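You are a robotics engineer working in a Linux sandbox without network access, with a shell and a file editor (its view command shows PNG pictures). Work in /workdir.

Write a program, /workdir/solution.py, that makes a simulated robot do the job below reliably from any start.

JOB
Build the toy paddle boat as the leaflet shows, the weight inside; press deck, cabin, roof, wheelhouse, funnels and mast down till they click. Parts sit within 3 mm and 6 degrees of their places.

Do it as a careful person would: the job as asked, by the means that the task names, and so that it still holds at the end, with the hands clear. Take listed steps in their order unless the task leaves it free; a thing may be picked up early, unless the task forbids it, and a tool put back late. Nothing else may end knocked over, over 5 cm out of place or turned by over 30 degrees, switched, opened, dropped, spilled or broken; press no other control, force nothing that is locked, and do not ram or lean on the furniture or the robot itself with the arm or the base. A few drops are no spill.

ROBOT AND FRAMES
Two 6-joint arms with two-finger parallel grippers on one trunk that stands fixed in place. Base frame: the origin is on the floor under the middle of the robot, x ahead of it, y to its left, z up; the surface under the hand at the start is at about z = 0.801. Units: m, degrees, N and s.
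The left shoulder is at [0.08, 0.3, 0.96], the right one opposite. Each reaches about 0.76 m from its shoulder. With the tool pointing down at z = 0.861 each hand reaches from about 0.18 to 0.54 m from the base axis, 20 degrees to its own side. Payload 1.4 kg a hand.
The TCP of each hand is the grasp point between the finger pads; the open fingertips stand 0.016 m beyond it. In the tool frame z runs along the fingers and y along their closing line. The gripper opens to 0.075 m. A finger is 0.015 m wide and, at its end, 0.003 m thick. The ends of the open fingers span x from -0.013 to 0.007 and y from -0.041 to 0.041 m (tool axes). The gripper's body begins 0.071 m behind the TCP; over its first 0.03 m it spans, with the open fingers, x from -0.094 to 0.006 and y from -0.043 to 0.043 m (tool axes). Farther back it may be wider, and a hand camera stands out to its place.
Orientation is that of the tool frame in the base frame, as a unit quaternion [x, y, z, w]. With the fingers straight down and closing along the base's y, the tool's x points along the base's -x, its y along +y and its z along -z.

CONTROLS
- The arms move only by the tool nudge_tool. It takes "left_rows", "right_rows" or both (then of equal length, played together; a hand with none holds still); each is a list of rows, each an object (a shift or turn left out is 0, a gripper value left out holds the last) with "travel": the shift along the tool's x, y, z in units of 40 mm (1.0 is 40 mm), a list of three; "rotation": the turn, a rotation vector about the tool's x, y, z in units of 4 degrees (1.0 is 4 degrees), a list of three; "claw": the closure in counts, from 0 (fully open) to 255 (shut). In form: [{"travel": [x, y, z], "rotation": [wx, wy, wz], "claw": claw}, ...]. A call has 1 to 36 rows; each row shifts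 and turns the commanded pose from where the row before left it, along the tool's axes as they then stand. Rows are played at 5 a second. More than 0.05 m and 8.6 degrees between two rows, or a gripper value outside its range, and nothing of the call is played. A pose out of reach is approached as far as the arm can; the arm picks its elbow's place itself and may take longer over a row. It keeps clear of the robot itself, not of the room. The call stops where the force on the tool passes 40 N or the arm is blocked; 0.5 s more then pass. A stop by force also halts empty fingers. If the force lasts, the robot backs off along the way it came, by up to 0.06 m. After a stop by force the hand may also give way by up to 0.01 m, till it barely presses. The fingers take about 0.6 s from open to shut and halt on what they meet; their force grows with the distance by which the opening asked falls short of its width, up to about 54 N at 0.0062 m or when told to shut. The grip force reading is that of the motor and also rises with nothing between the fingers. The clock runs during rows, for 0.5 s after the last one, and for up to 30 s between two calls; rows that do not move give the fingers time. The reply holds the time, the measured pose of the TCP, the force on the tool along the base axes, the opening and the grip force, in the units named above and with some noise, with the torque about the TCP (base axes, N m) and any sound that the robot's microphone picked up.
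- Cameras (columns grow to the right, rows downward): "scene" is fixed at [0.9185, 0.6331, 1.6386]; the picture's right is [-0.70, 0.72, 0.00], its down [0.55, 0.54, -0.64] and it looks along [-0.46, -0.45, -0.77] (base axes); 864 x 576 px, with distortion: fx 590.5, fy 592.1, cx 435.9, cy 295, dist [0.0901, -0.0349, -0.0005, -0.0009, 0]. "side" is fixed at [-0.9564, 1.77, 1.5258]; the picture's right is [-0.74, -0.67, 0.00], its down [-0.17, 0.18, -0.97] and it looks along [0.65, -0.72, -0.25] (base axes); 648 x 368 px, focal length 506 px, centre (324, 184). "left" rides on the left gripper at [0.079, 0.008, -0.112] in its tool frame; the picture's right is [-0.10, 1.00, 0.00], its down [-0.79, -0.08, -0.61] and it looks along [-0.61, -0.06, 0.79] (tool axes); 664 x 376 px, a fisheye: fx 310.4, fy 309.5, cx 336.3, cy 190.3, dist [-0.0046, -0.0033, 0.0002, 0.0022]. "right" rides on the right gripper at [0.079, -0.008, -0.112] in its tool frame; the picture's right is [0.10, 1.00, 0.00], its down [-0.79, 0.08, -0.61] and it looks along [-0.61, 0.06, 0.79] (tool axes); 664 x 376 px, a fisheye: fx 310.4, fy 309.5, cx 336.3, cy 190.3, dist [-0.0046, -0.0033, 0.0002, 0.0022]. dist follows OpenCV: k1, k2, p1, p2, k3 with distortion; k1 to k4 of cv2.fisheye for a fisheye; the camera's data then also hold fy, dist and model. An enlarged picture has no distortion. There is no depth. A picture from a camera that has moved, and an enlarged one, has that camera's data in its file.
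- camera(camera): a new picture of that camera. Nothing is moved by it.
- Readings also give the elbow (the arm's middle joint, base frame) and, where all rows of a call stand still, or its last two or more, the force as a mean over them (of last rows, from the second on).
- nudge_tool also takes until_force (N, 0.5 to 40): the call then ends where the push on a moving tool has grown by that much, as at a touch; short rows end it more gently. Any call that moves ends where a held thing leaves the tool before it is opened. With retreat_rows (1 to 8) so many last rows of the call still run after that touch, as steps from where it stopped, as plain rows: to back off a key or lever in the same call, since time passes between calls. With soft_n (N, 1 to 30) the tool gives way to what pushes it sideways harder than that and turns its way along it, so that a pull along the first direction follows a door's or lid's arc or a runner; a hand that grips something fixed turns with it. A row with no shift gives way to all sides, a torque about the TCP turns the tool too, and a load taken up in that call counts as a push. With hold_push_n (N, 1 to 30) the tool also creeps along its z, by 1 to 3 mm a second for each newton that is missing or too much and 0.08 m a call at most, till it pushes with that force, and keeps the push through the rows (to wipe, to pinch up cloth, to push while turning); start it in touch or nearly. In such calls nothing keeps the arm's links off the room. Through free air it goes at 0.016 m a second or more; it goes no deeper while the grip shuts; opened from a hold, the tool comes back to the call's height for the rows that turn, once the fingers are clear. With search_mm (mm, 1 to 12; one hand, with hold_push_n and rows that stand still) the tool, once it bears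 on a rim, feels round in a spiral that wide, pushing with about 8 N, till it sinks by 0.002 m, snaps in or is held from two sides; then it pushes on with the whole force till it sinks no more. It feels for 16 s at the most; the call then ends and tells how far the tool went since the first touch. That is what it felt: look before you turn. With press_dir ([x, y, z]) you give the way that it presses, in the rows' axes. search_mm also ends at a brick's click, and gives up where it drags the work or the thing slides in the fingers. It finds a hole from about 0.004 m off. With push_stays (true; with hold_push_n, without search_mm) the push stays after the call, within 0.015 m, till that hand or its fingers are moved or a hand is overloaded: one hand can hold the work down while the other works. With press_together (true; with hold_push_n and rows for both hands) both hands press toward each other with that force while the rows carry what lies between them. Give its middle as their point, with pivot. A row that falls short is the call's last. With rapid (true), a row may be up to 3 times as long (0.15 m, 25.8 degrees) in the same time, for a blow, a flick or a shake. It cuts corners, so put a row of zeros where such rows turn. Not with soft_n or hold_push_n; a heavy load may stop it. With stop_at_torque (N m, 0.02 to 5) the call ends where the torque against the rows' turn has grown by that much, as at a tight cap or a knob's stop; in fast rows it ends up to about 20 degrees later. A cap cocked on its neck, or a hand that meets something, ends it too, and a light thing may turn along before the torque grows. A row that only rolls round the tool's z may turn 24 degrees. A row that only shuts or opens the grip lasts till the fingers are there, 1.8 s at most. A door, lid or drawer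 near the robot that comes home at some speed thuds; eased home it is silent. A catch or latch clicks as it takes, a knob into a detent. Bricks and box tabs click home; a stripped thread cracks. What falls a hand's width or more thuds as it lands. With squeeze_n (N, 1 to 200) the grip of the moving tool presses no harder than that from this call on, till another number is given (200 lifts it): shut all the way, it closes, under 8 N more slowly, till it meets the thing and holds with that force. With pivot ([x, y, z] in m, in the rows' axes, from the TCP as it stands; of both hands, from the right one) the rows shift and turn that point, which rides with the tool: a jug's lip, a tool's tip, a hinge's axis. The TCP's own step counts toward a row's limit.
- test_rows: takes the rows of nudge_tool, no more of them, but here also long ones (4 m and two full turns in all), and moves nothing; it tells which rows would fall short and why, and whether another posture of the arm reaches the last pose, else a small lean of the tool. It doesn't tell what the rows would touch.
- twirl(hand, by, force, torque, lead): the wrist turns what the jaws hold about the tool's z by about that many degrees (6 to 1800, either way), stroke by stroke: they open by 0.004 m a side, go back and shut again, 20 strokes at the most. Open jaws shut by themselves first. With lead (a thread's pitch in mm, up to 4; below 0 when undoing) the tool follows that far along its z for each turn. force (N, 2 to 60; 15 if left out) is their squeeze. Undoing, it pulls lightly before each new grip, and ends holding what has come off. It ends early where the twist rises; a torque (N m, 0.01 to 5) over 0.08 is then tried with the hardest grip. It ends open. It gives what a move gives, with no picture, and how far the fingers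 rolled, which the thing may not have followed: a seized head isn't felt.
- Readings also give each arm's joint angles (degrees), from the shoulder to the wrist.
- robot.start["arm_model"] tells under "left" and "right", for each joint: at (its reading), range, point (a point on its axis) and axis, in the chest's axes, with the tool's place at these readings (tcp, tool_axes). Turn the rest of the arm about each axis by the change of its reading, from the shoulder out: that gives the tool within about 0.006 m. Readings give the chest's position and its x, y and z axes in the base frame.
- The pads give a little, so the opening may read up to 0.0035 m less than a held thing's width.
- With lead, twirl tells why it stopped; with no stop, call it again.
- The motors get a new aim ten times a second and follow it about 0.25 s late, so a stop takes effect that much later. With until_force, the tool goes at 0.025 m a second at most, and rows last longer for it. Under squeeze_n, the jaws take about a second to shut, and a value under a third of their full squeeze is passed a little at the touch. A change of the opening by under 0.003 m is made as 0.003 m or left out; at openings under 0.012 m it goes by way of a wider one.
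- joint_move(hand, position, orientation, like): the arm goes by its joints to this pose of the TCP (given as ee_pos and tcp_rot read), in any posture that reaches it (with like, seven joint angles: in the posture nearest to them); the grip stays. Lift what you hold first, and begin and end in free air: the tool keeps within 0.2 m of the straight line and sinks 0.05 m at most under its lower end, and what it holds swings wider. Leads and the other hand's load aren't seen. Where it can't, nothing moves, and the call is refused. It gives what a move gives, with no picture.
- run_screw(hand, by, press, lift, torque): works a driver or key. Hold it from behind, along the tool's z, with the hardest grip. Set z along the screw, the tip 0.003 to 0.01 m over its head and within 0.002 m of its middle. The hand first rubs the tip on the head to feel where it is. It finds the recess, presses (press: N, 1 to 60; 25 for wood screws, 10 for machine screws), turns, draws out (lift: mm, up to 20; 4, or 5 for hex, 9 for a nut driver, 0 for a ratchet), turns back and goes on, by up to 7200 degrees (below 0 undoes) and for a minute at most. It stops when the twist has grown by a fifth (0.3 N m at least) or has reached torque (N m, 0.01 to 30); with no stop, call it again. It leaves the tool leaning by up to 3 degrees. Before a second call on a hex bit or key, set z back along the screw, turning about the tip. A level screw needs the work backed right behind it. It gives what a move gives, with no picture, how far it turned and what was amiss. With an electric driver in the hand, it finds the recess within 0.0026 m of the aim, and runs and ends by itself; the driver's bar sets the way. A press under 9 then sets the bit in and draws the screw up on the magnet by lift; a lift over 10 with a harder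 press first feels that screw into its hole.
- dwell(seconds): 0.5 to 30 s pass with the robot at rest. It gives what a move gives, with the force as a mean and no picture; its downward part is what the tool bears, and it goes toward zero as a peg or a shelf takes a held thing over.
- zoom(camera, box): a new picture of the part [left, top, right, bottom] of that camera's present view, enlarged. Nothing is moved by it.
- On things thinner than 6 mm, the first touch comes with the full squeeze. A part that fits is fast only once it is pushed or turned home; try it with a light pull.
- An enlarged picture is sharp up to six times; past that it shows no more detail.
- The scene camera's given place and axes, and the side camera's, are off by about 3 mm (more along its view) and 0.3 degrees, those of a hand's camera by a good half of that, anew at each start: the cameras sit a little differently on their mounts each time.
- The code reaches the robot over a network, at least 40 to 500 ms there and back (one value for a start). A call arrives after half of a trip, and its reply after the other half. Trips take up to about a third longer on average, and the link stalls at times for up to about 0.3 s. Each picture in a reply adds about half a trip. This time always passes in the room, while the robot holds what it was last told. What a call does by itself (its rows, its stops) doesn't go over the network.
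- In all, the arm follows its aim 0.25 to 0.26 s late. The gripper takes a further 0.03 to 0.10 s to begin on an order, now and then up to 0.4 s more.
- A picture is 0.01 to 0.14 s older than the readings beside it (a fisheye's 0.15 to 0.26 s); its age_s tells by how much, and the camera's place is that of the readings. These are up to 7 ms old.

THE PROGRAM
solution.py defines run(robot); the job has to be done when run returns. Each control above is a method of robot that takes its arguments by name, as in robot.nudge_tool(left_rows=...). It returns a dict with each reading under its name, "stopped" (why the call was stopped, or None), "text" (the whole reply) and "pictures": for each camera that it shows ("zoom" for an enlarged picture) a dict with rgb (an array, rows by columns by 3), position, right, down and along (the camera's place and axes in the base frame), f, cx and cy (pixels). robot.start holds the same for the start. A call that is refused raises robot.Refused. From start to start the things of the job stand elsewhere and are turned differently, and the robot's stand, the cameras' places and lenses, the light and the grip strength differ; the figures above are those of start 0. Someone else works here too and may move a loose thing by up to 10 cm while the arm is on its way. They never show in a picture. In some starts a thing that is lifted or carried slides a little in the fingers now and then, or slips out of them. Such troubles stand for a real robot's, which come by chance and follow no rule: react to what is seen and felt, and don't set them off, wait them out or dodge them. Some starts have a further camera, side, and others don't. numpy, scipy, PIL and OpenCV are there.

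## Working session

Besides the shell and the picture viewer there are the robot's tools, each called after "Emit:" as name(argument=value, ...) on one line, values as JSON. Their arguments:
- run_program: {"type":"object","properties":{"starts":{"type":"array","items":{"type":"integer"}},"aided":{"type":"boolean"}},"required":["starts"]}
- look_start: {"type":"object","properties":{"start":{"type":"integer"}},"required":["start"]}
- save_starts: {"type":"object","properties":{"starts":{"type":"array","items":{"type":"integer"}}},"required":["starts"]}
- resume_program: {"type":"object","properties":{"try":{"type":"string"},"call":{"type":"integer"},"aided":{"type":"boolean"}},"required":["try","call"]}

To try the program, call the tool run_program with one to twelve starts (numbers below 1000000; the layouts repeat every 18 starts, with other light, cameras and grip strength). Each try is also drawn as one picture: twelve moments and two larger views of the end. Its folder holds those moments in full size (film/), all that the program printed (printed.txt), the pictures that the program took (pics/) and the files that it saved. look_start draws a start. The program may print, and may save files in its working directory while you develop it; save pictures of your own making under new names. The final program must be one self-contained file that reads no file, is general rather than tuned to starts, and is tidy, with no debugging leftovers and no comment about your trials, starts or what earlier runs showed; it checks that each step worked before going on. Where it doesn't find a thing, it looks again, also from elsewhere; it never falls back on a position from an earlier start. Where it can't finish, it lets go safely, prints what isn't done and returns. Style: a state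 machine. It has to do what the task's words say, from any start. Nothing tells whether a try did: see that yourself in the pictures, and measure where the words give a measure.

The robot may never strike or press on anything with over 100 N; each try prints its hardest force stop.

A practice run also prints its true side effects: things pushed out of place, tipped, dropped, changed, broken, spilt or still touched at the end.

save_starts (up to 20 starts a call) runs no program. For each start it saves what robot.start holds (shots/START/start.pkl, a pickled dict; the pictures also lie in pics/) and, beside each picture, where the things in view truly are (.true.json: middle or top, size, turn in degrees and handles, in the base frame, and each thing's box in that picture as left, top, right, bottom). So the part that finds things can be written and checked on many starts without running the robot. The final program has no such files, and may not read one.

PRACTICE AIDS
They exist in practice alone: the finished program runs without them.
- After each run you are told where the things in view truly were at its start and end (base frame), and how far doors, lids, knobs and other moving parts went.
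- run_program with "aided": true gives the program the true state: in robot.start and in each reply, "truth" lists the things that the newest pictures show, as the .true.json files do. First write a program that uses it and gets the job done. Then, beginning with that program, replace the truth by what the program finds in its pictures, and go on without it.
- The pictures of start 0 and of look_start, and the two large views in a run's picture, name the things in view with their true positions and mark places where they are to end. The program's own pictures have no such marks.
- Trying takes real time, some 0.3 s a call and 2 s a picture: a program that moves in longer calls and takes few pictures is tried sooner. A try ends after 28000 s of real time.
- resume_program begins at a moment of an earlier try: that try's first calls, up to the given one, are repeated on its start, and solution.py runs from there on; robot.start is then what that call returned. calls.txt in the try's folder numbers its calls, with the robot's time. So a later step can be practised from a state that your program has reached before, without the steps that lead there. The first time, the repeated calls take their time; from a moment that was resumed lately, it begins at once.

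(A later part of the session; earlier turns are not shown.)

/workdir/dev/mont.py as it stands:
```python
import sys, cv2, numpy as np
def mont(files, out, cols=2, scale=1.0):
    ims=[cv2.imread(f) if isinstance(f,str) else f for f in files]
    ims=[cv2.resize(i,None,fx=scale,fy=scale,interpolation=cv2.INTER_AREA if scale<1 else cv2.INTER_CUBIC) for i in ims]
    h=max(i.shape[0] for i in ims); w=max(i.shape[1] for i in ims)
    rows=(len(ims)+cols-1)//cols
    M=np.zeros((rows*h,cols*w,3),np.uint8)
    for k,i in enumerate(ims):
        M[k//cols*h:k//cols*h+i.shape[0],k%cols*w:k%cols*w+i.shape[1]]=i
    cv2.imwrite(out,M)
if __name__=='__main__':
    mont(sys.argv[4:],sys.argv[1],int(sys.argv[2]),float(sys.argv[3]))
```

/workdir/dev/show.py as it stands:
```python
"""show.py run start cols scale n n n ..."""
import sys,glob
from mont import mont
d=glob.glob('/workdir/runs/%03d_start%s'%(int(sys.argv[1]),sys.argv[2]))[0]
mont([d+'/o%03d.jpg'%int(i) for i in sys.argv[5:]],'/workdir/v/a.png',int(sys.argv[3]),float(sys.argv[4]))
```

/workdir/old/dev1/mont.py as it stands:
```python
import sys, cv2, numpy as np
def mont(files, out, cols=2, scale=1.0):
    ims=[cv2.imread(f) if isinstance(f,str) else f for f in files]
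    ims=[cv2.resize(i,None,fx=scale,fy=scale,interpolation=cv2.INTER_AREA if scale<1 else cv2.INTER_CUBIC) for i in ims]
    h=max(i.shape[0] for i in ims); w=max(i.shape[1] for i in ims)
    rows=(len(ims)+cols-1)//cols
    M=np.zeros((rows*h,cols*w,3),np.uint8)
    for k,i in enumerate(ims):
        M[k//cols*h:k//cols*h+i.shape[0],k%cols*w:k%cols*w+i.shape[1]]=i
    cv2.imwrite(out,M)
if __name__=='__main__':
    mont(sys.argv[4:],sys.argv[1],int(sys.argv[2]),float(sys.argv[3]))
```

Emit:
run_program(starts=[6,19,39,22,23,25,29,30,31,32,33,34], aided=true)

```text
start 6: the program ran to its end; ended at 1207 s after 691 calls; force stops 0; side effects: none; picture: runs/021_start6/film.png
truly, at the start (base frame, m): boat hull middle [0.446, -0.027, 0.834], turned -96.0 degrees; metal weight middle [0.39, 0.135, 0.817], turned 61.0 degrees; paddle wheel middle [0.428, 0.263, 0.828], turned -96.0 degrees; green flag middle [0.545, 0.092, 0.815], turned -23.0 degrees; life ring middle [0.361, 0.075, 0.811], turned -137.0 degrees; boat deck middle [0.527, 0.245, 0.816], turned -96.0 degrees; boat cabin middle [0.309, -0.409, 0.823], turned -98.0 degrees; cabin roof middle [0.38, -0.246, 0.82], turned -127.0 degrees; boat wheelhouse middle [0.36, -0.022, 0.821], turned -151.0 degrees; orange funnel middle [0.506, -0.083, 0.816], turned 132.0 degrees; orange funnel middle [0.542, -0.428, 0.808], turned -178.0 degrees; boat mast middle [0.36, -0.392, 0.847], turned -96.0 degrees; dabber dish middle [0.584, -0.331, 0.889], slid to -0.0 (shut 0.0, open 0.004); polish remover dabber middle [0.584, -0.331, 0.84], turned -96.0 degrees; gel pot lid middle [0.571, -0.441, 0.825], turned -96.0 degrees; gel polish pot middle [0.571, -0.441, 0.809], turned -96.0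 degrees
truly, at the end (base frame, m): boat hull middle [0.478, -0.031, 0.834], turned -117.0 degrees; metal weight middle [0.473, -0.042, 0.841], turned -117.0 degrees; paddle wheel middle [0.52, 0.057, 0.844], turned -117.0 degrees; green flag middle [0.44, -0.108, 0.918], turned -116.0 degrees; life ring middle [0.5, 0.012, 0.852], turned 1.0 degrees; boat deck middle [0.469, -0.05, 0.852], turned -117.0 degrees; boat cabin middle [0.473, -0.042, 0.865], turned -117.0 degrees; cabin roof middle [0.473, -0.042, 0.888], turned -117.0 degrees; boat wheelhouse middle [0.464, -0.06, 0.902], turned -117.0 degrees; orange funnel middle [0.497, -0.027, 0.909], turned 132.0 degrees; orange funnel middle [0.47, -0.013, 0.909], turned -132.0 degrees; boat mast middle [0.444, -0.099, 0.888], turned -114.0 degrees; dabber dish middle [0.584, -0.331, 0.889], slid to -0.0 (shut 0.0, open 0.004); gel pot lid middle [0.572, -0.441, 0.825], turned -96.0 degrees; first false fingernail middle [0.564, -0.508, 0.818], turned -96.0 degrees; second false fingernail middle [0.562, -0.524, 0.818], turned -96.0 degrees
truly, parts that move: dabber dish slides from 0 (shut) to 4 (open) mm: -0 at the start, -0 to -0 on the way, -0 at the end; roller set switch turns from -11 (shut) to 11 (open) degrees: -11 at the start, -11 to -11 on the way, -11 at the end; nail care drawer slides from 0 (shut) to 425 (open) mm: 0 at the start, 0 to 0 on the way, 0 at the end
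Setback: the flag does not go onto its seat
Setback: the flag does not go onto its seat
Setback: the flag does not go onto its seat
Setback: the flag does not go onto its seat
The boat is built.

start 19: the program ran to its end; ended at 866 s after 467 calls; force stops 0; side effects: none; picture: runs/021_start19/film.png
truly, at the start (base frame, m): boat hull middle [0.462, -0.049, 0.827], turned -96.0 degrees; metal weight middle [0.531, -0.082, 0.811], turned 88.0 degrees; paddle wheel middle [0.461, 0.172, 0.822], turned -128.0 degrees; green flag middle [0.618, 0.191, 0.8], turned 3.0 degrees; life ring middle [0.377, -0.124, 0.805], turned 31.0 degrees; boat deck middle [0.516, 0.384, 0.808], turned 126.0 degrees; boat cabin middle [0.498, -0.216, 0.817], turned 22.0 degrees; cabin roof middle [0.353, -0.485, 0.811], turned 177.0 degrees; boat wheelhouse middle [0.365, -0.32, 0.815], turned -117.0 degrees; orange funnel middle [0.431, -0.373, 0.809], turned 76.0 degrees; orange funnel middle [0.563, -0.381, 0.801], turned -14.0 degrees; boat mast middle [0.377, -0.414, 0.84], turned -96.0 degrees; boat work board middle [0.457, -0.051, 0.8], turned -96.0 degrees; dabber dish middle [0.601, -0.353, 0.882], slid to -0.0 (shut 0.0, open 0.004); spare toothbrush head middle [0.654, 0.23, 0.83], turned -96.0 degrees; spare toothbrush head middle [0.651, 0.2, 0.83], turned -96.0 degrees
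truly, at the end (base frame, m): boat hull middle [0.457, -0.049, 0.827], turned -96.0 degrees; metal weight middle [0.455, -0.061, 0.835], turned 84.0 degrees; paddle wheel middle [0.467, 0.048, 0.838], turned -96.0 degrees; green flag middle [0.448, -0.135, 0.911], turned -94.0 degrees; life ring middle [0.462, 0.0, 0.846], turned -104.0 degrees; boat deck middle [0.455, -0.07, 0.845], turned -96.0 degrees; boat cabin middle [0.455, -0.061, 0.858], turned 84.0 degrees; cabin roof middle [0.455, -0.061, 0.881], turned -96.0 degrees; boat wheelhouse middle [0.453, -0.081, 0.895], turned 175.0 degrees; orange funnel middle [0.473, -0.038, 0.902], turned -60.0 degrees; orange funnel middle [0.443, -0.034, 0.902], turned 64.0 degrees; boat mast middle [0.449, -0.124, 0.881], turned -96.0 degrees; dabber dish middle [0.603, -0.352, 0.882], slid to -0.0 (shut 0.0, open 0.004); gel pot lid middle [0.589, -0.462, 0.819], turned -96.0 degrees; gel polish pot middle [0.589, -0.462, 0.803], turned -96.0 degrees; polish remover dabber middle [0.603, -0.352, 0.833], turned -96.0 degrees
truly, parts that move: dabber dish slides from 0 (shut) to 4 (open) mm: -0 at the start, -0 to -0 on the way, -0 at the end; nail care drawer slides from 0 (shut) to 425 (open) mm: 0 at the start, 0 to 0 on the way, 0 at the end; makeup drawer slides from 0 (shut) to 425 (open) mm: 0 at the start, 0 to 0 on the way, 0 at the end
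Setback: the right arm was stopped in row 13 (right hand): the held thing left the tool; the commanded pose is now the measured one
The boat is built.

start 39: the program ran to its end; ended at 642 s after 421 calls; force stops 0; side effects: none; picture: runs/021_start39/film.png
truly, at the start (base frame, m): boat hull middle [0.411, -0.018, 0.841], turned -88.0 degrees; metal weight middle [0.321, 0.042, 0.824], turned -179.0 degrees; paddle wheel middle [0.35, 0.266, 0.835], turned -88.0 degrees; green flag middle [0.405, 0.14, 0.822], turned -126.0 degrees; life ring middle [0.302, 0.11, 0.818], turned -32.0 degrees; boat deck middle [0.45, 0.263, 0.823], turned -88.0 degrees; boat cabin middle [0.478, -0.203, 0.83], turned -88.0 degrees; cabin roof middle [0.506, -0.436, 0.827], turned 113.0 degrees; boat wheelhouse middle [0.409, -0.257, 0.828], turned 4.0 degrees; orange funnel middle [0.38, -0.434, 0.822], turned 85.0 degrees; orange funnel middle [0.497, -0.128, 0.822], turned -80.0 degrees; boat mast middle [0.38, -0.391, 0.854], turned -88.0 degrees; spare toothbrush head middle [0.561, 0.286, 0.843], turned -88.0 degrees; spare toothbrush head middle [0.562, 0.256, 0.843], turned -88.0 degrees; tweezers middle [0.568, 0.362, 0.808], turned -8.0 degrees; dabber dish middle [0.593, -0.298, 0.895], slid to -0.0 (shut 0.0, open 0.004)
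truly, at the end (base frame, m): boat hull middle [0.411, -0.02, 0.841], turned -88.0 degrees; metal weight middle [0.411, -0.032, 0.848], turned -88.0 degrees; paddle wheel middle [0.409, 0.078, 0.851], turned -88.0 degrees; green flag middle [0.413, -0.105, 0.925], turned -88.0 degrees; life ring middle [0.409, 0.028, 0.859], turned 25.0 degrees; boat deck middle [0.411, -0.041, 0.859], turned -88.0 degrees; boat cabin middle [0.411, -0.032, 0.871], turned -88.0 degrees; cabin roof middle [0.411, -0.032, 0.894], turned -88.0 degrees; boat wheelhouse middle [0.412, -0.052, 0.908], turned -88.0 degrees; orange funnel middle [0.395, -0.007, 0.915], turned 171.0 degrees; orange funnel middle [0.425, -0.006, 0.915], turned 166.0 degrees; boat mast middle [0.413, -0.096, 0.895], turned -85.0 degrees; pacifier middle [0.564, 0.471, 0.828], turned -88.0 degrees; dabber dish middle [0.593, -0.298, 0.895], slid to -0.0 (shut 0.0, open 0.004); gel pot lid middle [0.597, -0.408, 0.832], turned -88.0 degrees; dental retainer middle [0.574, 0.563, 0.811], turned -68.0 degrees
truly, parts that move: dabber dish slides from 0 (shut) to 4 (open) mm: -0 at the start, -0 to -0 on the way, -0 at the end; nail care drawer slides from 0 (shut) to 425 (open) mm: 0 at the start, 0 to 0 on the way, 0 at the end
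The boat is built.

start 22: the program ran to its end; ended at 738 s after 432 calls; force stops 0; side effects: none; picture: runs/021_start22/film.png
truly, at the start (base frame, m): boat hull middle [0.415, -0.04, 0.836], turned -88.0 degrees; metal weight middle [0.356, 0.322, 0.82], turned -172.0 degrees; paddle wheel middle [0.347, 0.182, 0.831], turned -83.0 degrees; green flag middle [0.304, 0.119, 0.817], turned -169.0 degrees; life ring middle [0.506, -0.082, 0.814], turned 93.0 degrees; boat deck middle [0.447, 0.187, 0.818], turned -83.0 degrees; boat cabin middle [0.486, -0.279, 0.826], turned 172.0 degrees; cabin roof middle [0.513, -0.434, 0.823], turned -140.0 degrees; boat wheelhouse middle [0.319, -0.058, 0.824], turned 75.0 degrees; orange funnel middle [0.388, -0.446, 0.818], turned 37.0 degrees; orange funnel middle [0.436, -0.504, 0.818], turned 11.0 degrees; boat mast middle [0.432, -0.471, 0.849], turned -83.0 degrees; tweezers middle [0.556, 0.295, 0.804], turned -3.0 degrees; spare toothbrush head middle [0.555, 0.219, 0.839], turned -83.0 degrees; pacifier middle [0.542, 0.404, 0.824], turned -83.0 degrees; spare toothbrush head middle [0.558, 0.189, 0.839], turned -83.0 degrees
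truly, at the end (base frame, m): boat hull middle [0.41, -0.043, 0.836], turned -88.0 degrees; metal weight middle [0.411, -0.054, 0.844], turned 92.0 degrees; paddle wheel middle [0.407, 0.055, 0.847], turned -88.0 degrees; green flag middle [0.414, -0.13, 0.92], turned -86.0 degrees; life ring middle [0.409, 0.006, 0.855], turned 115.0 degrees; boat deck middle [0.411, -0.064, 0.854], turned -88.0 degrees; boat cabin middle [0.411, -0.055, 0.867], turned -88.0 degrees; cabin roof middle [0.411, -0.055, 0.89], turned -88.0 degrees; boat wheelhouse middle [0.412, -0.075, 0.904], turned 92.0 degrees; orange funnel middle [0.425, -0.029, 0.911], turned 163.0 degrees; orange funnel middle [0.395, -0.031, 0.911], turned 139.0 degrees; boat mast middle [0.413, -0.119, 0.89], turned -8.0 degrees; pacifier middle [0.542, 0.404, 0.824], turned -83.0 degrees; dental retainer middle [0.545, 0.496, 0.806], turned -63.0 degrees; dabber dish middle [0.636, -0.361, 0.891], slid to -0.0 (shut 0.0, open 0.004); bangle middle [0.548, 0.606, 0.807], turned -83.0 degrees
truly, parts that move: dabber dish slides from 0 (shut) to 4 (open) mm: -0 at the start, -0 to -0 on the way, -0 at the end; wax warmer dial turns from 0 (shut) to 140 (open) degrees: 0 at the start, 0 to 0 on the way, 0 at the end; makeup drawer slides from 0 (shut) to 425 (open) mm: 0 at the start, 0 to 0 on the way, 0 at the end; nail care drawer slides from 0 (shut) to 425 (open) mm: 0 at the start, 0 to 0 on the way, 0 at the end
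The boat is built.

start 23: the program ran to its end; ended at 774 s after 440 calls; force stops 0; side effects: none; picture: runs/021_start23/film.png
truly, at the start (base frame, m): boat hull middle [0.347, -0.153, 0.833], turned -57.0 degrees; metal weight middle [0.321, 0.093, 0.817], turned 52.0 degrees; paddle wheel middle [0.327, 0.156, 0.828], turned -93.0 degrees; green flag middle [0.385, 0.278, 0.814], turned 51.0 degrees; life ring middle [0.396, 0.008, 0.811], turned -173.0 degrees; boat deck middle [0.426, 0.144, 0.815], turned -93.0 degrees; boat cabin middle [0.394, -0.352, 0.823], turned -48.0 degrees; cabin roof middle [0.362, -0.539, 0.82], turned -102.0 degrees; boat wheelhouse middle [0.31, 0.003, 0.821], turned -115.0 degrees; orange funnel middle [0.251, -0.435, 0.815], turned -70.0 degrees; orange funnel middle [0.263, -0.517, 0.815], turned 4.0 degrees; boat mast middle [0.298, -0.502, 0.846], turned -93.0 degrees; dabber dish middle [0.518, -0.428, 0.888], slid to -0.0 (shut 0.0, open 0.004); pacifier middle [0.558, 0.341, 0.821], turned -93.0 degrees; polish remover dabber middle [0.518, -0.428, 0.839], turned -93.0 degrees; tweezers middle [0.552, 0.232, 0.801], turned -13.0 degrees
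truly, at the end (base frame, m): boat hull middle [0.345, -0.154, 0.833], turned -57.0 degrees; metal weight middle [0.351, -0.164, 0.841], turned 123.0 degrees; paddle wheel middle [0.292, -0.072, 0.844], turned -57.0 degrees; green flag middle [0.392, -0.227, 0.917], turned -58.0 degrees; life ring middle [0.318, -0.112, 0.852], turned -66.0 degrees; boat deck middle [0.357, -0.171, 0.851], turned -57.0 degrees; boat cabin middle [0.352, -0.164, 0.864], turned 123.0 degrees; cabin roof middle [0.352, -0.164, 0.887], turned -58.0 degrees; boat wheelhouse middle [0.362, -0.181, 0.901], turned -58.0 degrees; orange funnel middle [0.326, -0.151, 0.908], turned 120.0 degrees; orange funnel middle [0.351, -0.135, 0.908], turned 175.0 degrees; boat mast middle [0.386, -0.218, 0.887], turned -47.0 degrees; dabber dish middle [0.518, -0.428, 0.888], slid to -0.0 (shut 0.0, open 0.004); polish remover dabber middle [0.518, -0.428, 0.839], turned -93.0 degrees; gel pot lid middle [0.512, -0.538, 0.824], turned -93.0 degrees; gel polish pot middle [0.512, -0.538, 0.809], turned -93.0 degrees
truly, parts that move: dabber dish slides from 0 (shut) to 4 (open) mm: -0 at the start, -0 to -0 on the way, -0 at the end; makeup drawer slides from 0 (shut) to 425 (open) mm: 0 at the start, 0 to 0 on the way, 0 at the end
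The boat is built.

start 25: the program ran to its end; ended at 737 s after 470 calls; force stops 0; side effects: none; picture: runs/021_start25/film.png
truly, at the start (base frame, m): boat hull middle [0.545, -0.077, 0.84], turned -72.0 degrees; metal weight middle [0.423, -0.064, 0.823], turned -102.0 degrees; paddle wheel middle [0.413, 0.226, 0.834], turned -168.0 degrees; green flag middle [0.416, 0.326, 0.821], turned -99.0 degrees; life ring middle [0.421, 0.032, 0.817], turned -166.0 degrees; boat deck middle [0.532, 0.222, 0.822], turned -82.0 degrees; boat cabin middle [0.545, -0.251, 0.829], turned 4.0 degrees; cabin roof middle [0.582, -0.381, 0.826], turned -88.0 degrees; boat wheelhouse middle [0.432, -0.139, 0.827], turned -30.0 degrees; orange funnel middle [0.485, -0.342, 0.822], turned -69.0 degrees; orange funnel middle [0.54, -0.469, 0.822], turned 169.0 degrees; boat mast middle [0.479, -0.444, 0.853], turned -88.0 degrees; boat work board middle [0.508, -0.073, 0.813], turned -88.0 degrees; spare toothbrush head middle [0.666, 0.232, 0.842], turned -88.0 degrees; tweezers middle [0.674, 0.308, 0.807], turned -8.0 degrees; spare toothbrush head middle [0.667, 0.202, 0.842], turned -88.0 degrees
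truly, at the end (base frame, m): boat hull middle [0.509, -0.135, 0.84], turned -118.0 degrees; metal weight middle [0.504, -0.145, 0.847], turned -118.0 degrees; paddle wheel middle [0.554, -0.048, 0.85], turned -118.0 degrees; green flag middle [0.469, -0.211, 0.924], turned -118.0 degrees; life ring middle [0.533, -0.092, 0.858], turned 40.0 degrees; boat deck middle [0.499, -0.153, 0.858], turned -118.0 degrees; boat cabin middle [0.504, -0.146, 0.871], turned 62.0 degrees; cabin roof middle [0.504, -0.146, 0.894], turned -118.0 degrees; boat wheelhouse middle [0.494, -0.163, 0.908], turned -28.0 degrees; orange funnel middle [0.502, -0.116, 0.915], turned 149.0 degrees; orange funnel middle [0.529, -0.131, 0.915], turned -113.0 degrees; boat mast middle [0.473, -0.202, 0.894], turned -115.0 degrees; dabber dish middle [0.692, -0.352, 0.895], slid to -0.0 (shut 0.0, open 0.004); pacifier middle [0.67, 0.417, 0.827], turned -88.0 degrees; dental retainer middle [0.682, 0.509, 0.81], turned -68.0 degrees; gel pot lid middle [0.696, -0.462, 0.831], turned -88.0 degrees
truly, parts that move: dabber dish slides from 0 (shut) to 4 (open) mm: -0 at the start, -0 to -0 on the way, -0 at the end; nail care drawer slides from 0 (shut) to 425 (open) mm: 0 at the start, 0 to 0 on the way, 0 at the end; makeup drawer slides from 0 (shut) to 425 (open) mm: 0 at the start, 0 to 0 on the way, 0 at the end
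The boat is built.

start 29: the program ran to its end; ended at 678 s after 448 calls; force stops 0; side effects: none; picture: runs/021_start29/film.png
truly, at the start (base frame, m): boat hull middle [0.473, -0.093, 0.843], turned -92.0 degrees; metal weight middle [0.436, 0.317, 0.827], turned -155.0 degrees; paddle wheel middle [0.428, 0.128, 0.838], turned -91.0 degrees; green flag middle [0.371, 0.074, 0.824], turned -84.0 degrees; life ring middle [0.394, -0.005, 0.821], turned 53.0 degrees; boat deck middle [0.53, 0.185, 0.825], turned -92.0 degrees; boat cabin middle [0.497, -0.402, 0.833], turned -92.0 degrees; cabin roof middle [0.396, -0.363, 0.83], turned -78.0 degrees; boat wheelhouse middle [0.468, -0.246, 0.831], turned -25.0 degrees; orange funnel middle [0.46, -0.541, 0.821], turned 94.0 degrees; orange funnel middle [0.566, -0.172, 0.825], turned -63.0 degrees; boat mast middle [0.418, -0.463, 0.856], turned -92.0 degrees; boat work board middle [0.467, -0.094, 0.816], turned -92.0 degrees; dabber dish middle [0.636, -0.384, 0.898], slid to -0.0 (shut 0.0, open 0.004); polish remover dabber middle [0.636, -0.384, 0.849], turned -92.0 degrees; tweezers middle [0.653, 0.276, 0.811], turned -12.0 degrees
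truly, at the end (base frame, m): boat hull middle [0.469, -0.092, 0.843], turned -92.0 degrees; metal weight middle [0.469, -0.104, 0.851], turned 88.0 degrees; paddle wheel middle [0.473, 0.006, 0.854], turned -92.0 degrees; green flag middle [0.466, -0.178, 0.928], turned -92.0 degrees; life ring middle [0.471, -0.043, 0.862], turned -88.0 degrees; boat deck middle [0.468, -0.113, 0.862], turned -92.0 degrees; boat cabin middle [0.469, -0.104, 0.874], turned -92.0 degrees; cabin roof middle [0.469, -0.104, 0.897], turned -92.0 degrees; boat wheelhouse middle [0.468, -0.124, 0.911], turned 88.0 degrees; orange funnel middle [0.455, -0.078, 0.918], turned -38.0 degrees; orange funnel middle [0.485, -0.079, 0.918], turned 159.0 degrees; boat mast middle [0.467, -0.168, 0.898], turned -87.0 degrees; dabber dish middle [0.636, -0.384, 0.898], slid to -0.0 (shut 0.0, open 0.004); polish remover dabber middle [0.636, -0.384, 0.849], turned -92.0 degrees; gel pot lid middle [0.633, -0.494, 0.835], turned -92.0 degrees; gel polish pot middle [0.633, -0.494, 0.819], turned -92.0 degrees
truly, parts that move: dabber dish slides from 0 (shut) to 4 (open) mm: -0 at the start, -0 to -0 on the way, -0 at the end; nail care drawer slides from 0 (shut) to 425 (open) mm: 0 at the start, 0 to 0 on the way, 0 at the end
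The boat is built.

start 30: the program ran to its end; ended at 672 s after 422 calls; force stops 0; side effects: none; picture: runs/021_start30/film.png
truly, at the start (base frame, m): boat hull middle [0.406, -0.04, 0.826], turned -91.0 degrees; metal weight middle [0.302, 0.04, 0.809], turned 164.0 degrees; paddle wheel middle [0.32, 0.28, 0.82], turned -26.0 degrees; green flag middle [0.323, 0.386, 0.807], turned 17.0 degrees; life ring middle [0.479, 0.077, 0.803], turned -95.0 degrees; boat deck middle [0.462, 0.237, 0.808], turned -91.0 degrees; boat cabin middle [0.464, -0.242, 0.815], turned -177.0 degrees; cabin roof middle [0.455, -0.404, 0.812], turned 126.0 degrees; boat wheelhouse middle [0.29, -0.256, 0.813], turned 178.0 degrees; orange funnel middle [0.283, -0.328, 0.807], turned 63.0 degrees; orange funnel middle [0.385, -0.335, 0.807], turned 42.0 degrees; boat mast middle [0.354, -0.411, 0.839], turned -91.0 degrees; dabber dish middle [0.573, -0.343, 0.88], slid to -0.0 (shut 0.0, open 0.004); boat work board middle [0.401, -0.042, 0.799], turned -91.0 degrees; polish remover dabber middle [0.573, -0.343, 0.832], turned -91.0 degrees; spare toothbrush head middle [0.576, 0.242, 0.828], turned -91.0 degrees
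truly, at the end (base frame, m): boat hull middle [0.404, -0.041, 0.826], turned -91.0 degrees; metal weight middle [0.404, -0.054, 0.833], turned -91.0 degrees; paddle wheel middle [0.407, 0.056, 0.836], turned -91.0 degrees; green flag middle [0.402, -0.128, 0.91], turned -91.0 degrees; life ring middle [0.404, 0.008, 0.844], turned 93.0 degrees; boat deck middle [0.403, -0.062, 0.844], turned -91.0 degrees; boat cabin middle [0.404, -0.053, 0.856], turned -91.0 degrees; cabin roof middle [0.404, -0.053, 0.879], turned -91.0 degrees; boat wheelhouse middle [0.403, -0.073, 0.893], turned -90.0 degrees; orange funnel middle [0.389, -0.028, 0.9], turned 161.0 degrees; orange funnel middle [0.419, -0.029, 0.9], turned 164.0 degrees; boat mast middle [0.402, -0.117, 0.88], turned -91.0 degrees; dabber dish middle [0.573, -0.343, 0.88], slid to -0.0 (shut 0.0, open 0.004); gel pot lid middle [0.57, -0.453, 0.817], turned -91.0 degrees; polish remover dabber middle [0.573, -0.343, 0.832], turned -91.0 degrees; first false fingernail middle [0.569, -0.521, 0.81], turned -91.0 degrees
truly, parts that move: dabber dish slides from 0 (shut) to 4 (open) mm: -0 at the start, -0 to -0 on the way, -0 at the end; nail care drawer slides from 0 (shut) to 425 (open) mm: 0 at the start, 0 to 0 on the way, 0 at the end; makeup drawer slides from 0 (shut) to 425 (open) mm: 0 at the start, 0 to 0 on the way, 0 at the end
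The boat is built.

start 31: the program ran to its end; ended at 629 s after 396 calls; force stops 0; side effects: none; picture: runs/021_start31/film.png
truly, at the start (base frame, m): boat hull middle [0.41, -0.021, 0.838], turned -89.0 degrees; metal weight middle [0.436, 0.391, 0.822], turned -156.0 degrees; paddle wheel middle [0.321, 0.186, 0.833], turned 29.0 degrees; green flag middle [0.438, 0.128, 0.819], turned 156.0 degrees; life ring middle [0.483, 0.08, 0.816], turned 154.0 degrees; boat deck middle [0.455, 0.259, 0.82], turned -89.0 degrees; boat cabin middle [0.452, -0.236, 0.828], turned 17.0 degrees; cabin roof middle [0.494, -0.385, 0.825], turned -81.0 degrees; boat wheelhouse middle [0.315, 0.002, 0.826], turned -9.0 degrees; orange funnel middle [0.333, -0.108, 0.82], turned -83.0 degrees; orange funnel middle [0.319, -0.343, 0.82], turned -125.0 degrees; boat mast middle [0.372, -0.393, 0.851], turned -89.0 degrees; spare toothbrush head middle [0.566, 0.28, 0.841], turned -89.0 degrees; spare toothbrush head middle [0.566, 0.25, 0.841], turned -89.0 degrees; dabber dish middle [0.586, -0.305, 0.893], slid to -0.0 (shut 0.0, open 0.004); polish remover dabber middle [0.586, -0.305, 0.844], turned -89.0 degrees
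truly, at the end (base frame, m): boat hull middle [0.408, -0.022, 0.838], turned -89.0 degrees; metal weight middle [0.408, -0.034, 0.846], turned 91.0 degrees; paddle wheel middle [0.406, 0.076, 0.849], turned -89.0 degrees; green flag middle [0.409, -0.108, 0.922], turned -89.0 degrees; life ring middle [0.407, 0.026, 0.857], turned -7.0 degrees; boat deck middle [0.408, -0.043, 0.856], turned -89.0 degrees; boat cabin middle [0.408, -0.034, 0.869], turned 91.0 degrees; cabin roof middle [0.408, -0.034, 0.892], turned -89.0 degrees; boat wheelhouse middle [0.409, -0.054, 0.906], turned -89.0 degrees; orange funnel middle [0.393, -0.009, 0.913], turned 177.0 degrees; orange funnel middle [0.423, -0.009, 0.913], turned 166.0 degrees; boat mast middle [0.409, -0.098, 0.892], turned -87.0 degrees; pacifier middle [0.572, 0.465, 0.826], turned -89.0 degrees; dabber dish middle [0.586, -0.305, 0.893], slid to -0.0 (shut 0.0, open 0.004); gel pot lid middle [0.588, -0.415, 0.83], turned -89.0 degrees; first false fingernail middle [0.589, -0.483, 0.822], turned -89.0 degrees
truly, parts that move: dabber dish slides from 0 (shut) to 4 (open) mm: -0 at the start, -0 to -0 on the way, -0 at the end; makeup drawer slides from 0 (shut) to 425 (open) mm: 0 at the start, 0 to 0 on the way, 0 at the end; nail care drawer slides from 0 (shut) to 425 (open) mm: 0 at the start, 0 to 0 on the way, 0 at the end
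The boat is built.

start 32: the program ran to its end; ended at 616 s after 412 calls; force stops 0; side effects: none; picture: runs/021_start32/film.png
truly, at the start (base frame, m): boat hull middle [0.399, 0.024, 0.83], turned -88.0 degrees; metal weight middle [0.309, 0.087, 0.813], turned 156.0 degrees; paddle wheel middle [0.302, 0.269, 0.824], turned 67.0 degrees; green flag middle [0.307, 0.161, 0.811], turned 38.0 degrees; life ring middle [0.304, 0.44, 0.807], turned -166.0 degrees; boat deck middle [0.444, 0.373, 0.812], turned 92.0 degrees; boat cabin middle [0.331, -0.145, 0.819], turned 158.0 degrees; cabin roof middle [0.44, -0.257, 0.816], turned -120.0 degrees; boat wheelhouse middle [0.306, -0.259, 0.817], turned 32.0 degrees; orange funnel middle [0.28, 0.035, 0.811], turned 165.0 degrees; orange funnel middle [0.345, -0.311, 0.811], turned 153.0 degrees; boat mast middle [0.369, -0.349, 0.843], turned -88.0 degrees; boat work board middle [0.394, 0.022, 0.803], turned -88.0 degrees; dabber dish middle [0.581, -0.255, 0.884], slid to -0.0 (shut 0.0, open 0.004); boat leaflet middle [0.612, 0.031, 0.927], turned -88.0 degrees; spare toothbrush head middle [0.549, 0.299, 0.832], turned -88.0 degrees
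truly, at the end (base frame, m): boat hull middle [0.396, 0.015, 0.83], turned -89.0 degrees; metal weight middle [0.396, 0.004, 0.837], turned 91.0 degrees; paddle wheel middle [0.394, 0.113, 0.84], turned 91.0 degrees; green flag middle [0.397, -0.071, 0.914], turned -89.0 degrees; life ring middle [0.395, 0.064, 0.848], turned 51.0 degrees; boat deck middle [0.396, -0.006, 0.848], turned -89.0 degrees; boat cabin middle [0.396, 0.003, 0.86], turned -89.0 degrees; cabin roof middle [0.396, 0.003, 0.883], turned -89.0 degrees; boat wheelhouse middle [0.396, -0.017, 0.897], turned 91.0 degrees; orange funnel middle [0.38, 0.028, 0.904], turned 135.0 degrees; orange funnel middle [0.41, 0.029, 0.904], turned 178.0 degrees; boat mast middle [0.397, -0.061, 0.884], turned -70.0 degrees; pacifier middle [0.55, 0.514, 0.817], turned -88.0 degrees; spare toothbrush head middle [0.548, 0.329, 0.832], turned -88.0 degrees; tweezers middle [0.555, 0.405, 0.797], turned -8.0 degrees; spare toothbrush head middle [0.549, 0.299, 0.832], turned -88.0 degrees
truly, parts that move: dabber dish slides from 0 (shut) to 4 (open) mm: -0 at the start, -0 to -0 on the way, -0 at the end; nail care drawer slides from 0 (shut) to 425 (open) mm: 0 at the start, 0 to 0 on the way, 0 at the end; makeup drawer slides from 0 (shut) to 425 (open) mm: 0 at the start, 0 to 0 on the way, 0 at the end
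The boat is built.

start 33: the program ran to its end; ended at 838 s after 471 calls; force stops 0; side effects: none; picture: runs/021_start33/film.png
truly, at the start (base frame, m): boat hull middle [0.491, -0.03, 0.843], turned 124.0 degrees; metal weight middle [0.599, 0.355, 0.826], turned -18.0 degrees; paddle wheel middle [0.456, 0.29, 0.837], turned -52.0 degrees; green flag middle [0.471, 0.362, 0.824], turned -39.0 degrees; life ring middle [0.469, 0.177, 0.82], turned -139.0 degrees; boat deck middle [0.568, 0.238, 0.825], turned -96.0 degrees; boat cabin middle [0.5, -0.248, 0.832], turned 83.0 degrees; cabin roof middle [0.478, -0.456, 0.829], turned 143.0 degrees; boat wheelhouse middle [0.363, -0.214, 0.83], turned 163.0 degrees; orange funnel middle [0.368, -0.414, 0.824], turned -59.0 degrees; orange funnel middle [0.377, -0.315, 0.824], turned 23.0 degrees; boat mast middle [0.408, -0.401, 0.856], turned -96.0 degrees; dabber dish middle [0.636, -0.326, 0.897], slid to -0.0 (shut 0.0, open 0.004); polish remover dabber middle [0.636, -0.326, 0.849], turned -96.0 degrees; gel pot lid middle [0.625, -0.435, 0.834], turned -96.0 degrees; gel polish pot middle [0.625, -0.435, 0.818], turned -96.0 degrees
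truly, at the end (base frame, m): boat hull middle [0.407, -0.048, 0.843], turned 84.0 degrees; metal weight middle [0.408, -0.036, 0.85], turned -96.0 degrees; paddle wheel middle [0.396, -0.146, 0.853], turned -96.0 degrees; green flag middle [0.416, 0.037, 0.927], turned 83.0 degrees; life ring middle [0.402, -0.097, 0.861], turned 148.0 degrees; boat deck middle [0.409, -0.027, 0.861], turned 84.0 degrees; boat cabin middle [0.408, -0.036, 0.873], turned -96.0 degrees; cabin roof middle [0.408, -0.036, 0.896], turned 84.0 degrees; boat wheelhouse middle [0.41, -0.016, 0.91], turned 174.0 degrees; orange funnel middle [0.421, -0.063, 0.917], turned -50.0 degrees; orange funnel middle [0.391, -0.06, 0.917], turned 54.0 degrees; boat mast middle [0.415, 0.027, 0.897], turned -87.0 degrees; dabber dish middle [0.636, -0.326, 0.897], slid to -0.0 (shut 0.0, open 0.004); gel pot lid middle [0.625, -0.435, 0.834], turned -96.0 degrees; first false fingernail middle [0.618, -0.503, 0.827], turned -96.0 degrees; second false fingernail middle [0.617, -0.519, 0.827], turned -96.0 degrees
truly, parts that move: dabber dish slides from 0 (shut) to 4 (open) mm: -0 at the start, -0 to -0 on the way, -0 at the end; nail care drawer slides from 0 (shut) to 425 (open) mm: 0 at the start, 0 to 0 on the way, 0 at the end; makeup drawer slides from 0 (shut) to 425 (open) mm: 0 at the start, 0 to 0 on the way, 0 at the end
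Setback: something keeps the hand from the cabin
The boat is built.

start 34: the program ran to its end; ended at 884 s after 573 calls; force stops 0; side effects: none; picture: runs/021_start34/film.png
truly, at the start (base frame, m): boat hull middle [0.391, 0.082, 0.837], turned -101.0 degrees; metal weight middle [0.292, 0.145, 0.821], turned -55.0 degrees; paddle wheel middle [0.328, 0.32, 0.832], turned -89.0 degrees; green flag middle [0.322, 0.451, 0.818], turned -3.0 degrees; life ring middle [0.265, 0.235, 0.815], turned -15.0 degrees; boat deck middle [0.428, 0.314, 0.819], turned -89.0 degrees; boat cabin middle [0.352, -0.181, 0.827], turned -167.0 degrees; cabin roof middle [0.452, -0.242, 0.824], turned -170.0 degrees; boat wheelhouse middle [0.354, -0.109, 0.825], turned 113.0 degrees; orange funnel middle [0.418, -0.059, 0.819], turned 163.0 degrees; orange funnel middle [0.285, -0.179, 0.819], turned 0.0 degrees; boat mast middle [0.345, -0.339, 0.85], turned -89.0 degrees; spare toothbrush head middle [0.539, 0.305, 0.84], turned -89.0 degrees; spare toothbrush head middle [0.539, 0.335, 0.84], turned -89.0 degrees; dabber dish middle [0.559, -0.25, 0.892], slid to -0.0 (shut 0.0, open 0.004); polish remover dabber middle [0.559, -0.25, 0.843], turned -89.0 degrees
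truly, at the end (base frame, m): boat hull middle [0.409, 0.12, 0.837], turned -92.0 degrees; metal weight middle [0.409, 0.108, 0.845], turned -92.0 degrees; paddle wheel middle [0.412, 0.217, 0.848], turned -92.0 degrees; green flag middle [0.407, 0.034, 0.921], turned -91.0 degrees; life ring middle [0.41, 0.168, 0.856], turned -24.0 degrees; boat deck middle [0.408, 0.099, 0.855], turned -92.0 degrees; boat cabin middle [0.408, 0.108, 0.868], turned -92.0 degrees; cabin roof middle [0.408, 0.108, 0.891], turned -92.0 degrees; boat wheelhouse middle [0.408, 0.088, 0.905], turned 179.0 degrees; orange funnel middle [0.394, 0.133, 0.912], turned 168.0 degrees; orange funnel middle [0.424, 0.132, 0.912], turned 94.0 degrees; boat mast middle [0.406, 0.044, 0.891], turned 10.0 degrees; spare toothbrush head middle [0.539, 0.335, 0.84], turned -89.0 degrees; pacifier middle [0.545, 0.52, 0.825], turned -89.0 degrees; second false fingernail middle [0.563, -0.444, 0.821], turned -89.0 degrees; third false fingernail middle [0.563, -0.46, 0.821], turned -89.0 degrees
truly, parts that move: dabber dish slides from 0 (shut) to 4 (open) mm: -0 at the start, -0 to -0 on the way, -0 at the end; nail care drawer slides from 0 (shut) to 425 (open) mm: 0 at the start, 0 to 0 on the way, 0 at the end; makeup drawer slides from 0 (shut) to 425 (open) mm: 0 at the start, 0 to 0 on the way, 0 at the end
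Setback: the boat is not where it was
Setback: the deck does not go onto its seat
Setback: the deck does not go onto its seat
Setback: the deck does not go onto its seat
The boat is built.
```

```bash
cd /workdir; X=" move | look | aim | travel |opening|CHOOSE| CHECK |pushed|PRESS|SET_DOWN|mount"; echo == 6; dev/lg 21 6 "PLAN flag" "$X" | cut -c1-130 | head -48; echo == 34; dev/lg 21 34 "PLAN deck" "$X|stir" | cut -c1-130 | head -60
```

```text
== 6
 847 c472 p145 PLAN flag left cost 5.4 width 14 to mast [29.9 29.8] [29.8 29.8]
 847 c472 p145 FETCH flag
 863 c480 p147 grasp miss [-0.5 0.3 0.9 0.1 0.1 0.1]
 867 c482 p147 FIT flag
 881 c487 p149 in hand [-2.1 -0.2 2 0.6 0.1 -1.1]
 890 c495 p153 above [ 2.6 -0.3 0.1 -0.1 0.1 0.3]
 890 c495 p153 AGAIN [ 2.6 -0.3 0.1 -0.1 0.1 0.3]
 893 c496 p153 in hand [-2.1 -0.1 2.1 0.2 -0.1 -1.2]
 900 c504 p157 above [ 3.7 1.8 2.2 -0.3 0.2 0.3]
 900 c504 p157 AGAIN [ 3.7 1.8 2.2 -0.3 0.2 0.3]
 903 c505 p157 in hand [-2.4 -0.1 2.5 -0.4 -0.2 -1.4]
 910 c513 p161 above [3.8 1.4 1.6 0.1 0.1 0.4]
 910 c513 p161 AGAIN [3.8 1.4 1.6 0.1 0.1 0.4]
 913 c514 p161 SETBACK the flag does not go onto its seat
 913 c514 p161 RECOVER flag
 916 c516 p161 PLAN flag left cost 5.9 width 13 to mast [32.5 29.8] [12.9 29.4]
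 916 c516 p161 FIT flag
 919 c520 p163 in hand [ 0.3 -0 -0.5 0.7 0.4 -0.1]
 928 c528 p167 above [ 1.7 -0.2 1.6 -0.1 0.1 0.3]
 930 c529 p167 stir [ 1.6 -1.2 7.1] [ 0.4 -1.4 2.4]
 934 c530 p167 stir [ 2.4 -1 7 ] [ 1.2 -1.3 3.2]
 936 c531 p167 stir [ 0.7 -0.4 6.9] [ 1.1 -1.6 1.9]
 939 c532 p167 AGAIN [ 0.6 -0.8 -0.3 -1.1 -1.2 -0.1]
 941 c533 p167 in hand [ 0.2 0 -0.3 0.2 0.1 -0.2]
 949 c541 p171 above [ 3.5 -0.5 3.5 -0.4 -0.3 0.3]
 949 c541 p171 AGAIN [ 3.5 -0.5 3.5 -0.4 -0.3 0.3]
 952 c542 p171 in hand [-0 0 0 -0.1 0.1 -0.2]
 959 c550 p175 above [ 3.7 -0.2 4.3 -0.3 -0.2 0.3]
 959 c550 p175 AGAIN [ 3.7 -0.2 4.3 -0.3 -0.2 0.3]
 962 c551 p175 SETBACK the flag does not go onto its seat
 962 c551 p175 RECOVER flag
 964 c553 p175 PLAN flag left cost 7.6 width 13 to mast [32 29.7] [12.9 29.4]
 964 c553 p175 FIT flag
 968 c557 p177 in hand [ 0.3 -0.1 -0.5 0.8 0.4 -0.4]
 976 c565 p181 above [ 2.1 0 2.9 -0.1 -0.2 0.2]
 979 c566 p181 stir [ 3.4 -0.9 6.9] [ 0.7 -1.2 2.3]
 982 c567 p181 stir [ 2 -0.7 6.7] [1.2 0.5 1.2]
 985 c568 p181 stir [ 0.2 -0.6 7 ] [ 2.1 -1.1 2.5]
 988 c569 p181 AGAIN [ 0.5 -1.2 -0.5 -1.4 -1.2 0 ]
 990 c570 p181 in hand [ 0.2 -0.1 -0.3 0.4 0.1 -0.3]
 997 c578 p185 above [ 3.5 0.3 3.4 -0.3 -0 0.3]
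 997 c578 p185 AGAIN [ 3.5 0.3 3.4 -0.3 -0 0.3]
1000 c579 p185 in hand [ 0 -0 0 -0.1 0 -0.2]
1007 c587 p189 above [ 1.8 -0.8 0.1 0.1 0.2 0.2]
1010 c588 p189 stir [ 4.6 -0.4 6.9] [ 1.2 -0.2 2.6]
1013 c589 p189 stir [ 2.4 -0.5 6.9] [ 0.5 -1.2 2 ]
1016 c590 p189 stir [ 0.4 -0.4 6.9] [ 0.7 -0.8 2.5]
1019 c591 p189 AGAIN [ 0.6 -1 -0.4 -1.4 -1.3 0.1]
== 34
 106 c63 p23 PLAN deck left cost 4.9 width 36 to hull [0.8 0.8] [51.8 51.8]
 106 c63 p23 FETCH deck
 119 c71 p25 grasp miss [ 0.1 -0.5 0 0.1 0.1 -0.1]
 122 c73 p25 FIT deck
 127 c77 p27 in hand [ 1 -0.1 -0 0.4 0.7 0 ]
 134 c85 p31 above [ 0.9 -0 3.4 -0 -0.2 0.3]
 146 c89 p31 AGAIN [ 1.2 0 -0.5 -0.2 -0.9 0 ]
 148 c90 p31 in hand [ 1 -0.1 -0 0.3 0.7 0 ]
 154 c98 p35 above [ 0.8 -0.6 4 -0.2 -0.2 0 ]
 166 c102 p35 AGAIN [ 0.9 -0.3 -0.5 -0.4 -0.6 -0.2]
 167 c103 p35 in hand [ 1.1 -0.1 -0.1 0.3 0.9 0 ]
 174 c111 p39 above [ 0.4 0.4 3.4 -0 -0.3 0.1]
 185 c115 p39 AGAIN [ 1.1 -0.8 -0.9 -0.5 -0.5 -0.3]
 187 c116 p39 SETBACK the deck does not go onto its seat
 187 c116 p39 RECOVER deck
 190 c118 p39 PLAN deck left cost 5.9 width 36 to hull [1.5 1.7] [35.4 51.9]
 190 c118 p39 FIT deck
 193 c122 p41 in hand [ 0.2 0 -0 0.1 0.5 0 ]
 200 c130 p45 above [ 0.1 -0.1 4.2 -0.1 -0.4 -0 ]
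 211 c134 p45 AGAIN [ 0.8 -0.2 -0.2 -0.5 -0.6 -0.2]
 213 c135 p45 in hand [ 0.1 -0 -0.1 0.1 0.6 0 ]
 220 c143 p49 above [ 0 -0.3 5.3 0 -0.3 0.1]
 231 c147 p49 AGAIN [ 1.8 -0.7 -0.7 -0.5 -1.3 -0.2]
 233 c148 p49 in hand [ 0.3 -0 -0.3 0.1 1.2 0 ]
 240 c156 p53 above [-0.3 -0.3 2.9 -0.1 0 -0.1]
 251 c160 p53 AGAIN [ 0.7 -0.3 -0.9 -0.5 -0.5 -0.2]
 253 c161 p53 SETBACK the deck does not go onto its seat
 253 c161 p53 RECOVER deck
 256 c163 p53 PLAN deck left cost 7.4 width 36 to hull [3.3 3.3] [35.4 51.9]
 256 c163 p53 FIT deck
 259 c167 p55 in hand [ 0.1 0 -0.1 0.1 0.6 -0 ]
 266 c175 p59 above [ 0.3 0.4 3.2 -0.1 -0.3 -0.2]
 277 c179 p59 AGAIN [ 1.9 -0.8 -1 -0.4 -0.7 0.1]
 279 c180 p59 in hand [ 0.1 0 -0.1 0.1 0.6 -0 ]
 285 c188 p63 above [ 0.2 -0.9 4.4 -0.3 -0.3 -0.1]
 297 c192 p63 AGAIN [ 0.9 -0.5 -1.1 -0.3 -0.4 -0.1]
 299 c193 p63 in hand [ 0.2 0 -0.2 0.2 1.1 -0 ]
 305 c201 p67 above [ 0.3 -0.3 2.8 -0.1 -0.2 -0.1]
 317 c205 p67 AGAIN [ 0.3 -0.1 -0.9 -0 -0.5 0.2]
 319 c206 p67 SETBACK the deck does not go onto its seat
 319 c206 p67 RECOVER deck
 322 c208 p67 PLAN deck left cost 8.9 width 36 to hull [4.5 4.8] [35.4 51.9]
 322 c208 p67 FIT deck
 325 c212 p67 amiss [('hull', (0.16))]
 325 c212 p69 in hand [ 0.1 -0 -0.1 -0 0.2 0 ]
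 333 c220 p73 above [0.4 0.9 3.9 0.2 0 0.1]
 346 c225 p73 down [-1.3 0.4 2.8 -0 -0.6 -0.4]
 351 c231 p73 TEXT ['heard: snap'] None
 356 c236 p75 CHECKED deck True 0.89 [-0.2 0.1 0.1 -0 -0.1 -0.1] ('true', [([21 , -0.3, 18 , 0 , 0 ])])
 356 c236 p75 PLAN ring left cost 5.2 width 29 to hull [0.8 0.8] [45 45.]
 356 c236 p75 FETCH ring
 369 c244 p77 grasp miss [-0.3 -0.3 -0.4 -0 -0.1 0.1]
 372 c246 p77 FIT ring
 377 c250 p79 in hand [-0.4 0.2 -2 -1.5 0.4 -0.3]
 385 c258 p83 above [ 0.6 -0.6 3.5 -0.3 -0.1 -0.1]
 389 c260 p83 down [-0.4 0.1 1.5 -0.2 0.2 -0.1]
 392 c264 p85 CHECKED ring False 0.53 [ 0.6 -0.3 0.7 -0.1 -0.3 -0 ] ('true', [([-48.1, 1.3, 19 , 67 , 0 ])])
 392 c264 p85 PLAN wheel left cost 4.7 width 46 to hull [2.2 0.8] [62 62.]
 392 c264 p85 FETCH wheel
 413 c273 p87 grasp miss [-0.4 0.3 -1.2 -0.2 -0.2 -0.1]
```

```bash
cd /workdir/dev; timeout 100 python show.py 21 34 2 1 30 31 68 69; cd ..; dev/lg 21 34 CHOOSE " move | aim | travel |opening|CHOOSE| CHECK |pushed|PRESS|SET_DOWN|mount" | head -42 | cut -c1-150
```

```text
 33 c16 p8 PLAN weight left cost 4.6 width 20 to hull [0.8 0.8] [36 36.]
 33 c16 p8 FETCH weight
 42 c19 p8 amiss [('hull', (0.1))]
 42 c19 p8 amiss [('hull', (0.11))]
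 42 c19 p9 look board 0.80/44 weight 0.76/189
 46 c22 p10 look board 0.72/19 weight 0.68/178
 51 c25 p10 grasp miss [-0.4 -0.5 -0.4 -0 -0 0.2]
 54 c27 p10 FIT weight
 54 c27 p10 SETBACK the boat is not where it was
 54 c27 p10 RECOVER weight
 57 c29 p10 SEARCH weight
 61 c31 p11 look board 0.78/57 weight 0.70/143 deck 0.28/0 ring 0.46/0 wheelho 0.69/101 funnel 0.82/102
 61 c31 p11 spot hull ('0.70', ([34.5, 86 , 2.6]), ([ 0., -0., 1.]))
 61 c31 p11 PLAN weight left cost 4.1 width 20 to hull [1.4 1.3] [19.4 30.9]
 61 c31 p11 FIT weight
 72 c36 p13 look board 0.75/31 hull 0.83/91 weight 0.77/178 wheelho 0.61/0 deck 0.84/0 wheel 0.74/0 flag 0.54/0
 72 c36 p13 in hand [ 0 -0.1 -1.5 0.4 0.2 0.3]
 77 c40 p15 look hull 0.91/63 weight 0.74/170 board 0.71/0 deck 0.97/0 wheel 0.58/0
 80 c44 p17 look hull 0.89/57 weight 0.75/166 board 0.63/0 deck 0.98/0
 80 c44 p17 above [ 1 2 3.2 0.3 -0.2 0.2]
 82 c45 p17 stir [0.5 1.5 7.1] [ 0.8 -1.5 5.3]
 85 c46 p17 stir [0.3 1.2 7.1] [-1 0.2 2.6]
 88 c47 p17 stir [0.5 1.4 6.8] [-0.4 -0.5 5 ]
 91 c48 p17 AGAIN [ 0.3 1.4 -0.6 1 -0.9 -0.2]
 93 c49 p17 in hand [ 0 -0.2 -1.5 0.3 0.2 0.3]
 96 c53 p19 look hull 0.91/64 weight 0.74/162 board 0.75/0 deck 0.99/0 wheel 0.57/0
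 100 c57 p21 look hull 0.84/59 weight 0.76/168 board 0.68/0 deck 0.95/0
 100 c57 p21 above [ 0.6 -0.8 5.5 -0.5 -0.4 0 ]
 103 c59 p21 down [-1.1 0.1 5.4 -0.2 -0.1 0 ]
 106 c63 p23 look hull 0.85/80 weight 0.78/170 board 0.79/0 deck 0.96/0
 106 c63 p23 CHECKED weight False 0.78 [-0.5 -0.4 0.1 -0.1 -0.1 0.3] ('true', [([12.4, -0.7, 8 , 1 , 0 ])])
 106 c63 p23 PLAN deck left cost 4.9 width 36 to hull [0.8 0.8] [51.8 51.8]
 106 c63 p23 FETCH deck
 111 c66 p24 look board 0.74/0 hull 0.73/39 deck 0.87/109 ring 0.70/103 wheel 0.82/75
 115 c69 p25 look board 0.75/0 hull 0.53/26 deck 0.88/102 ring 0.73/105 wheel 0.78/72
 119 c71 p25 grasp miss [ 0.1 -0.5 0 0.1 0.1 -0.1]
 122 c73 p25 FIT deck
 127 c77 p27 look board 0.78/32 hull 0.15/25 deck 0.84/107 wheelho 0.76/0 funnel 0.57/9 weight 0.21/0 wheel 0.78/0 flag 0.60/0
 127 c77 p27 in hand [ 1 -0.1 -0 0.4 0.7 0 ]
 131 c81 p29 look board 0.79/33 hull 0.14/27 deck 0.85/107 wheelho 0.63/0 funnel 0.64/16 ring 0.53/0 wheel 0.80/0 flag 0.69/0
 134 c85 p31 look board 0.78/33 hull 0.14/27 deck 0.83/107 funnel 0.62/26 wheel 0.79/0 flag 0.65/0
 134 c85 p31 above [ 0.9 -0 3.4 -0 -0.2 0.3]
```

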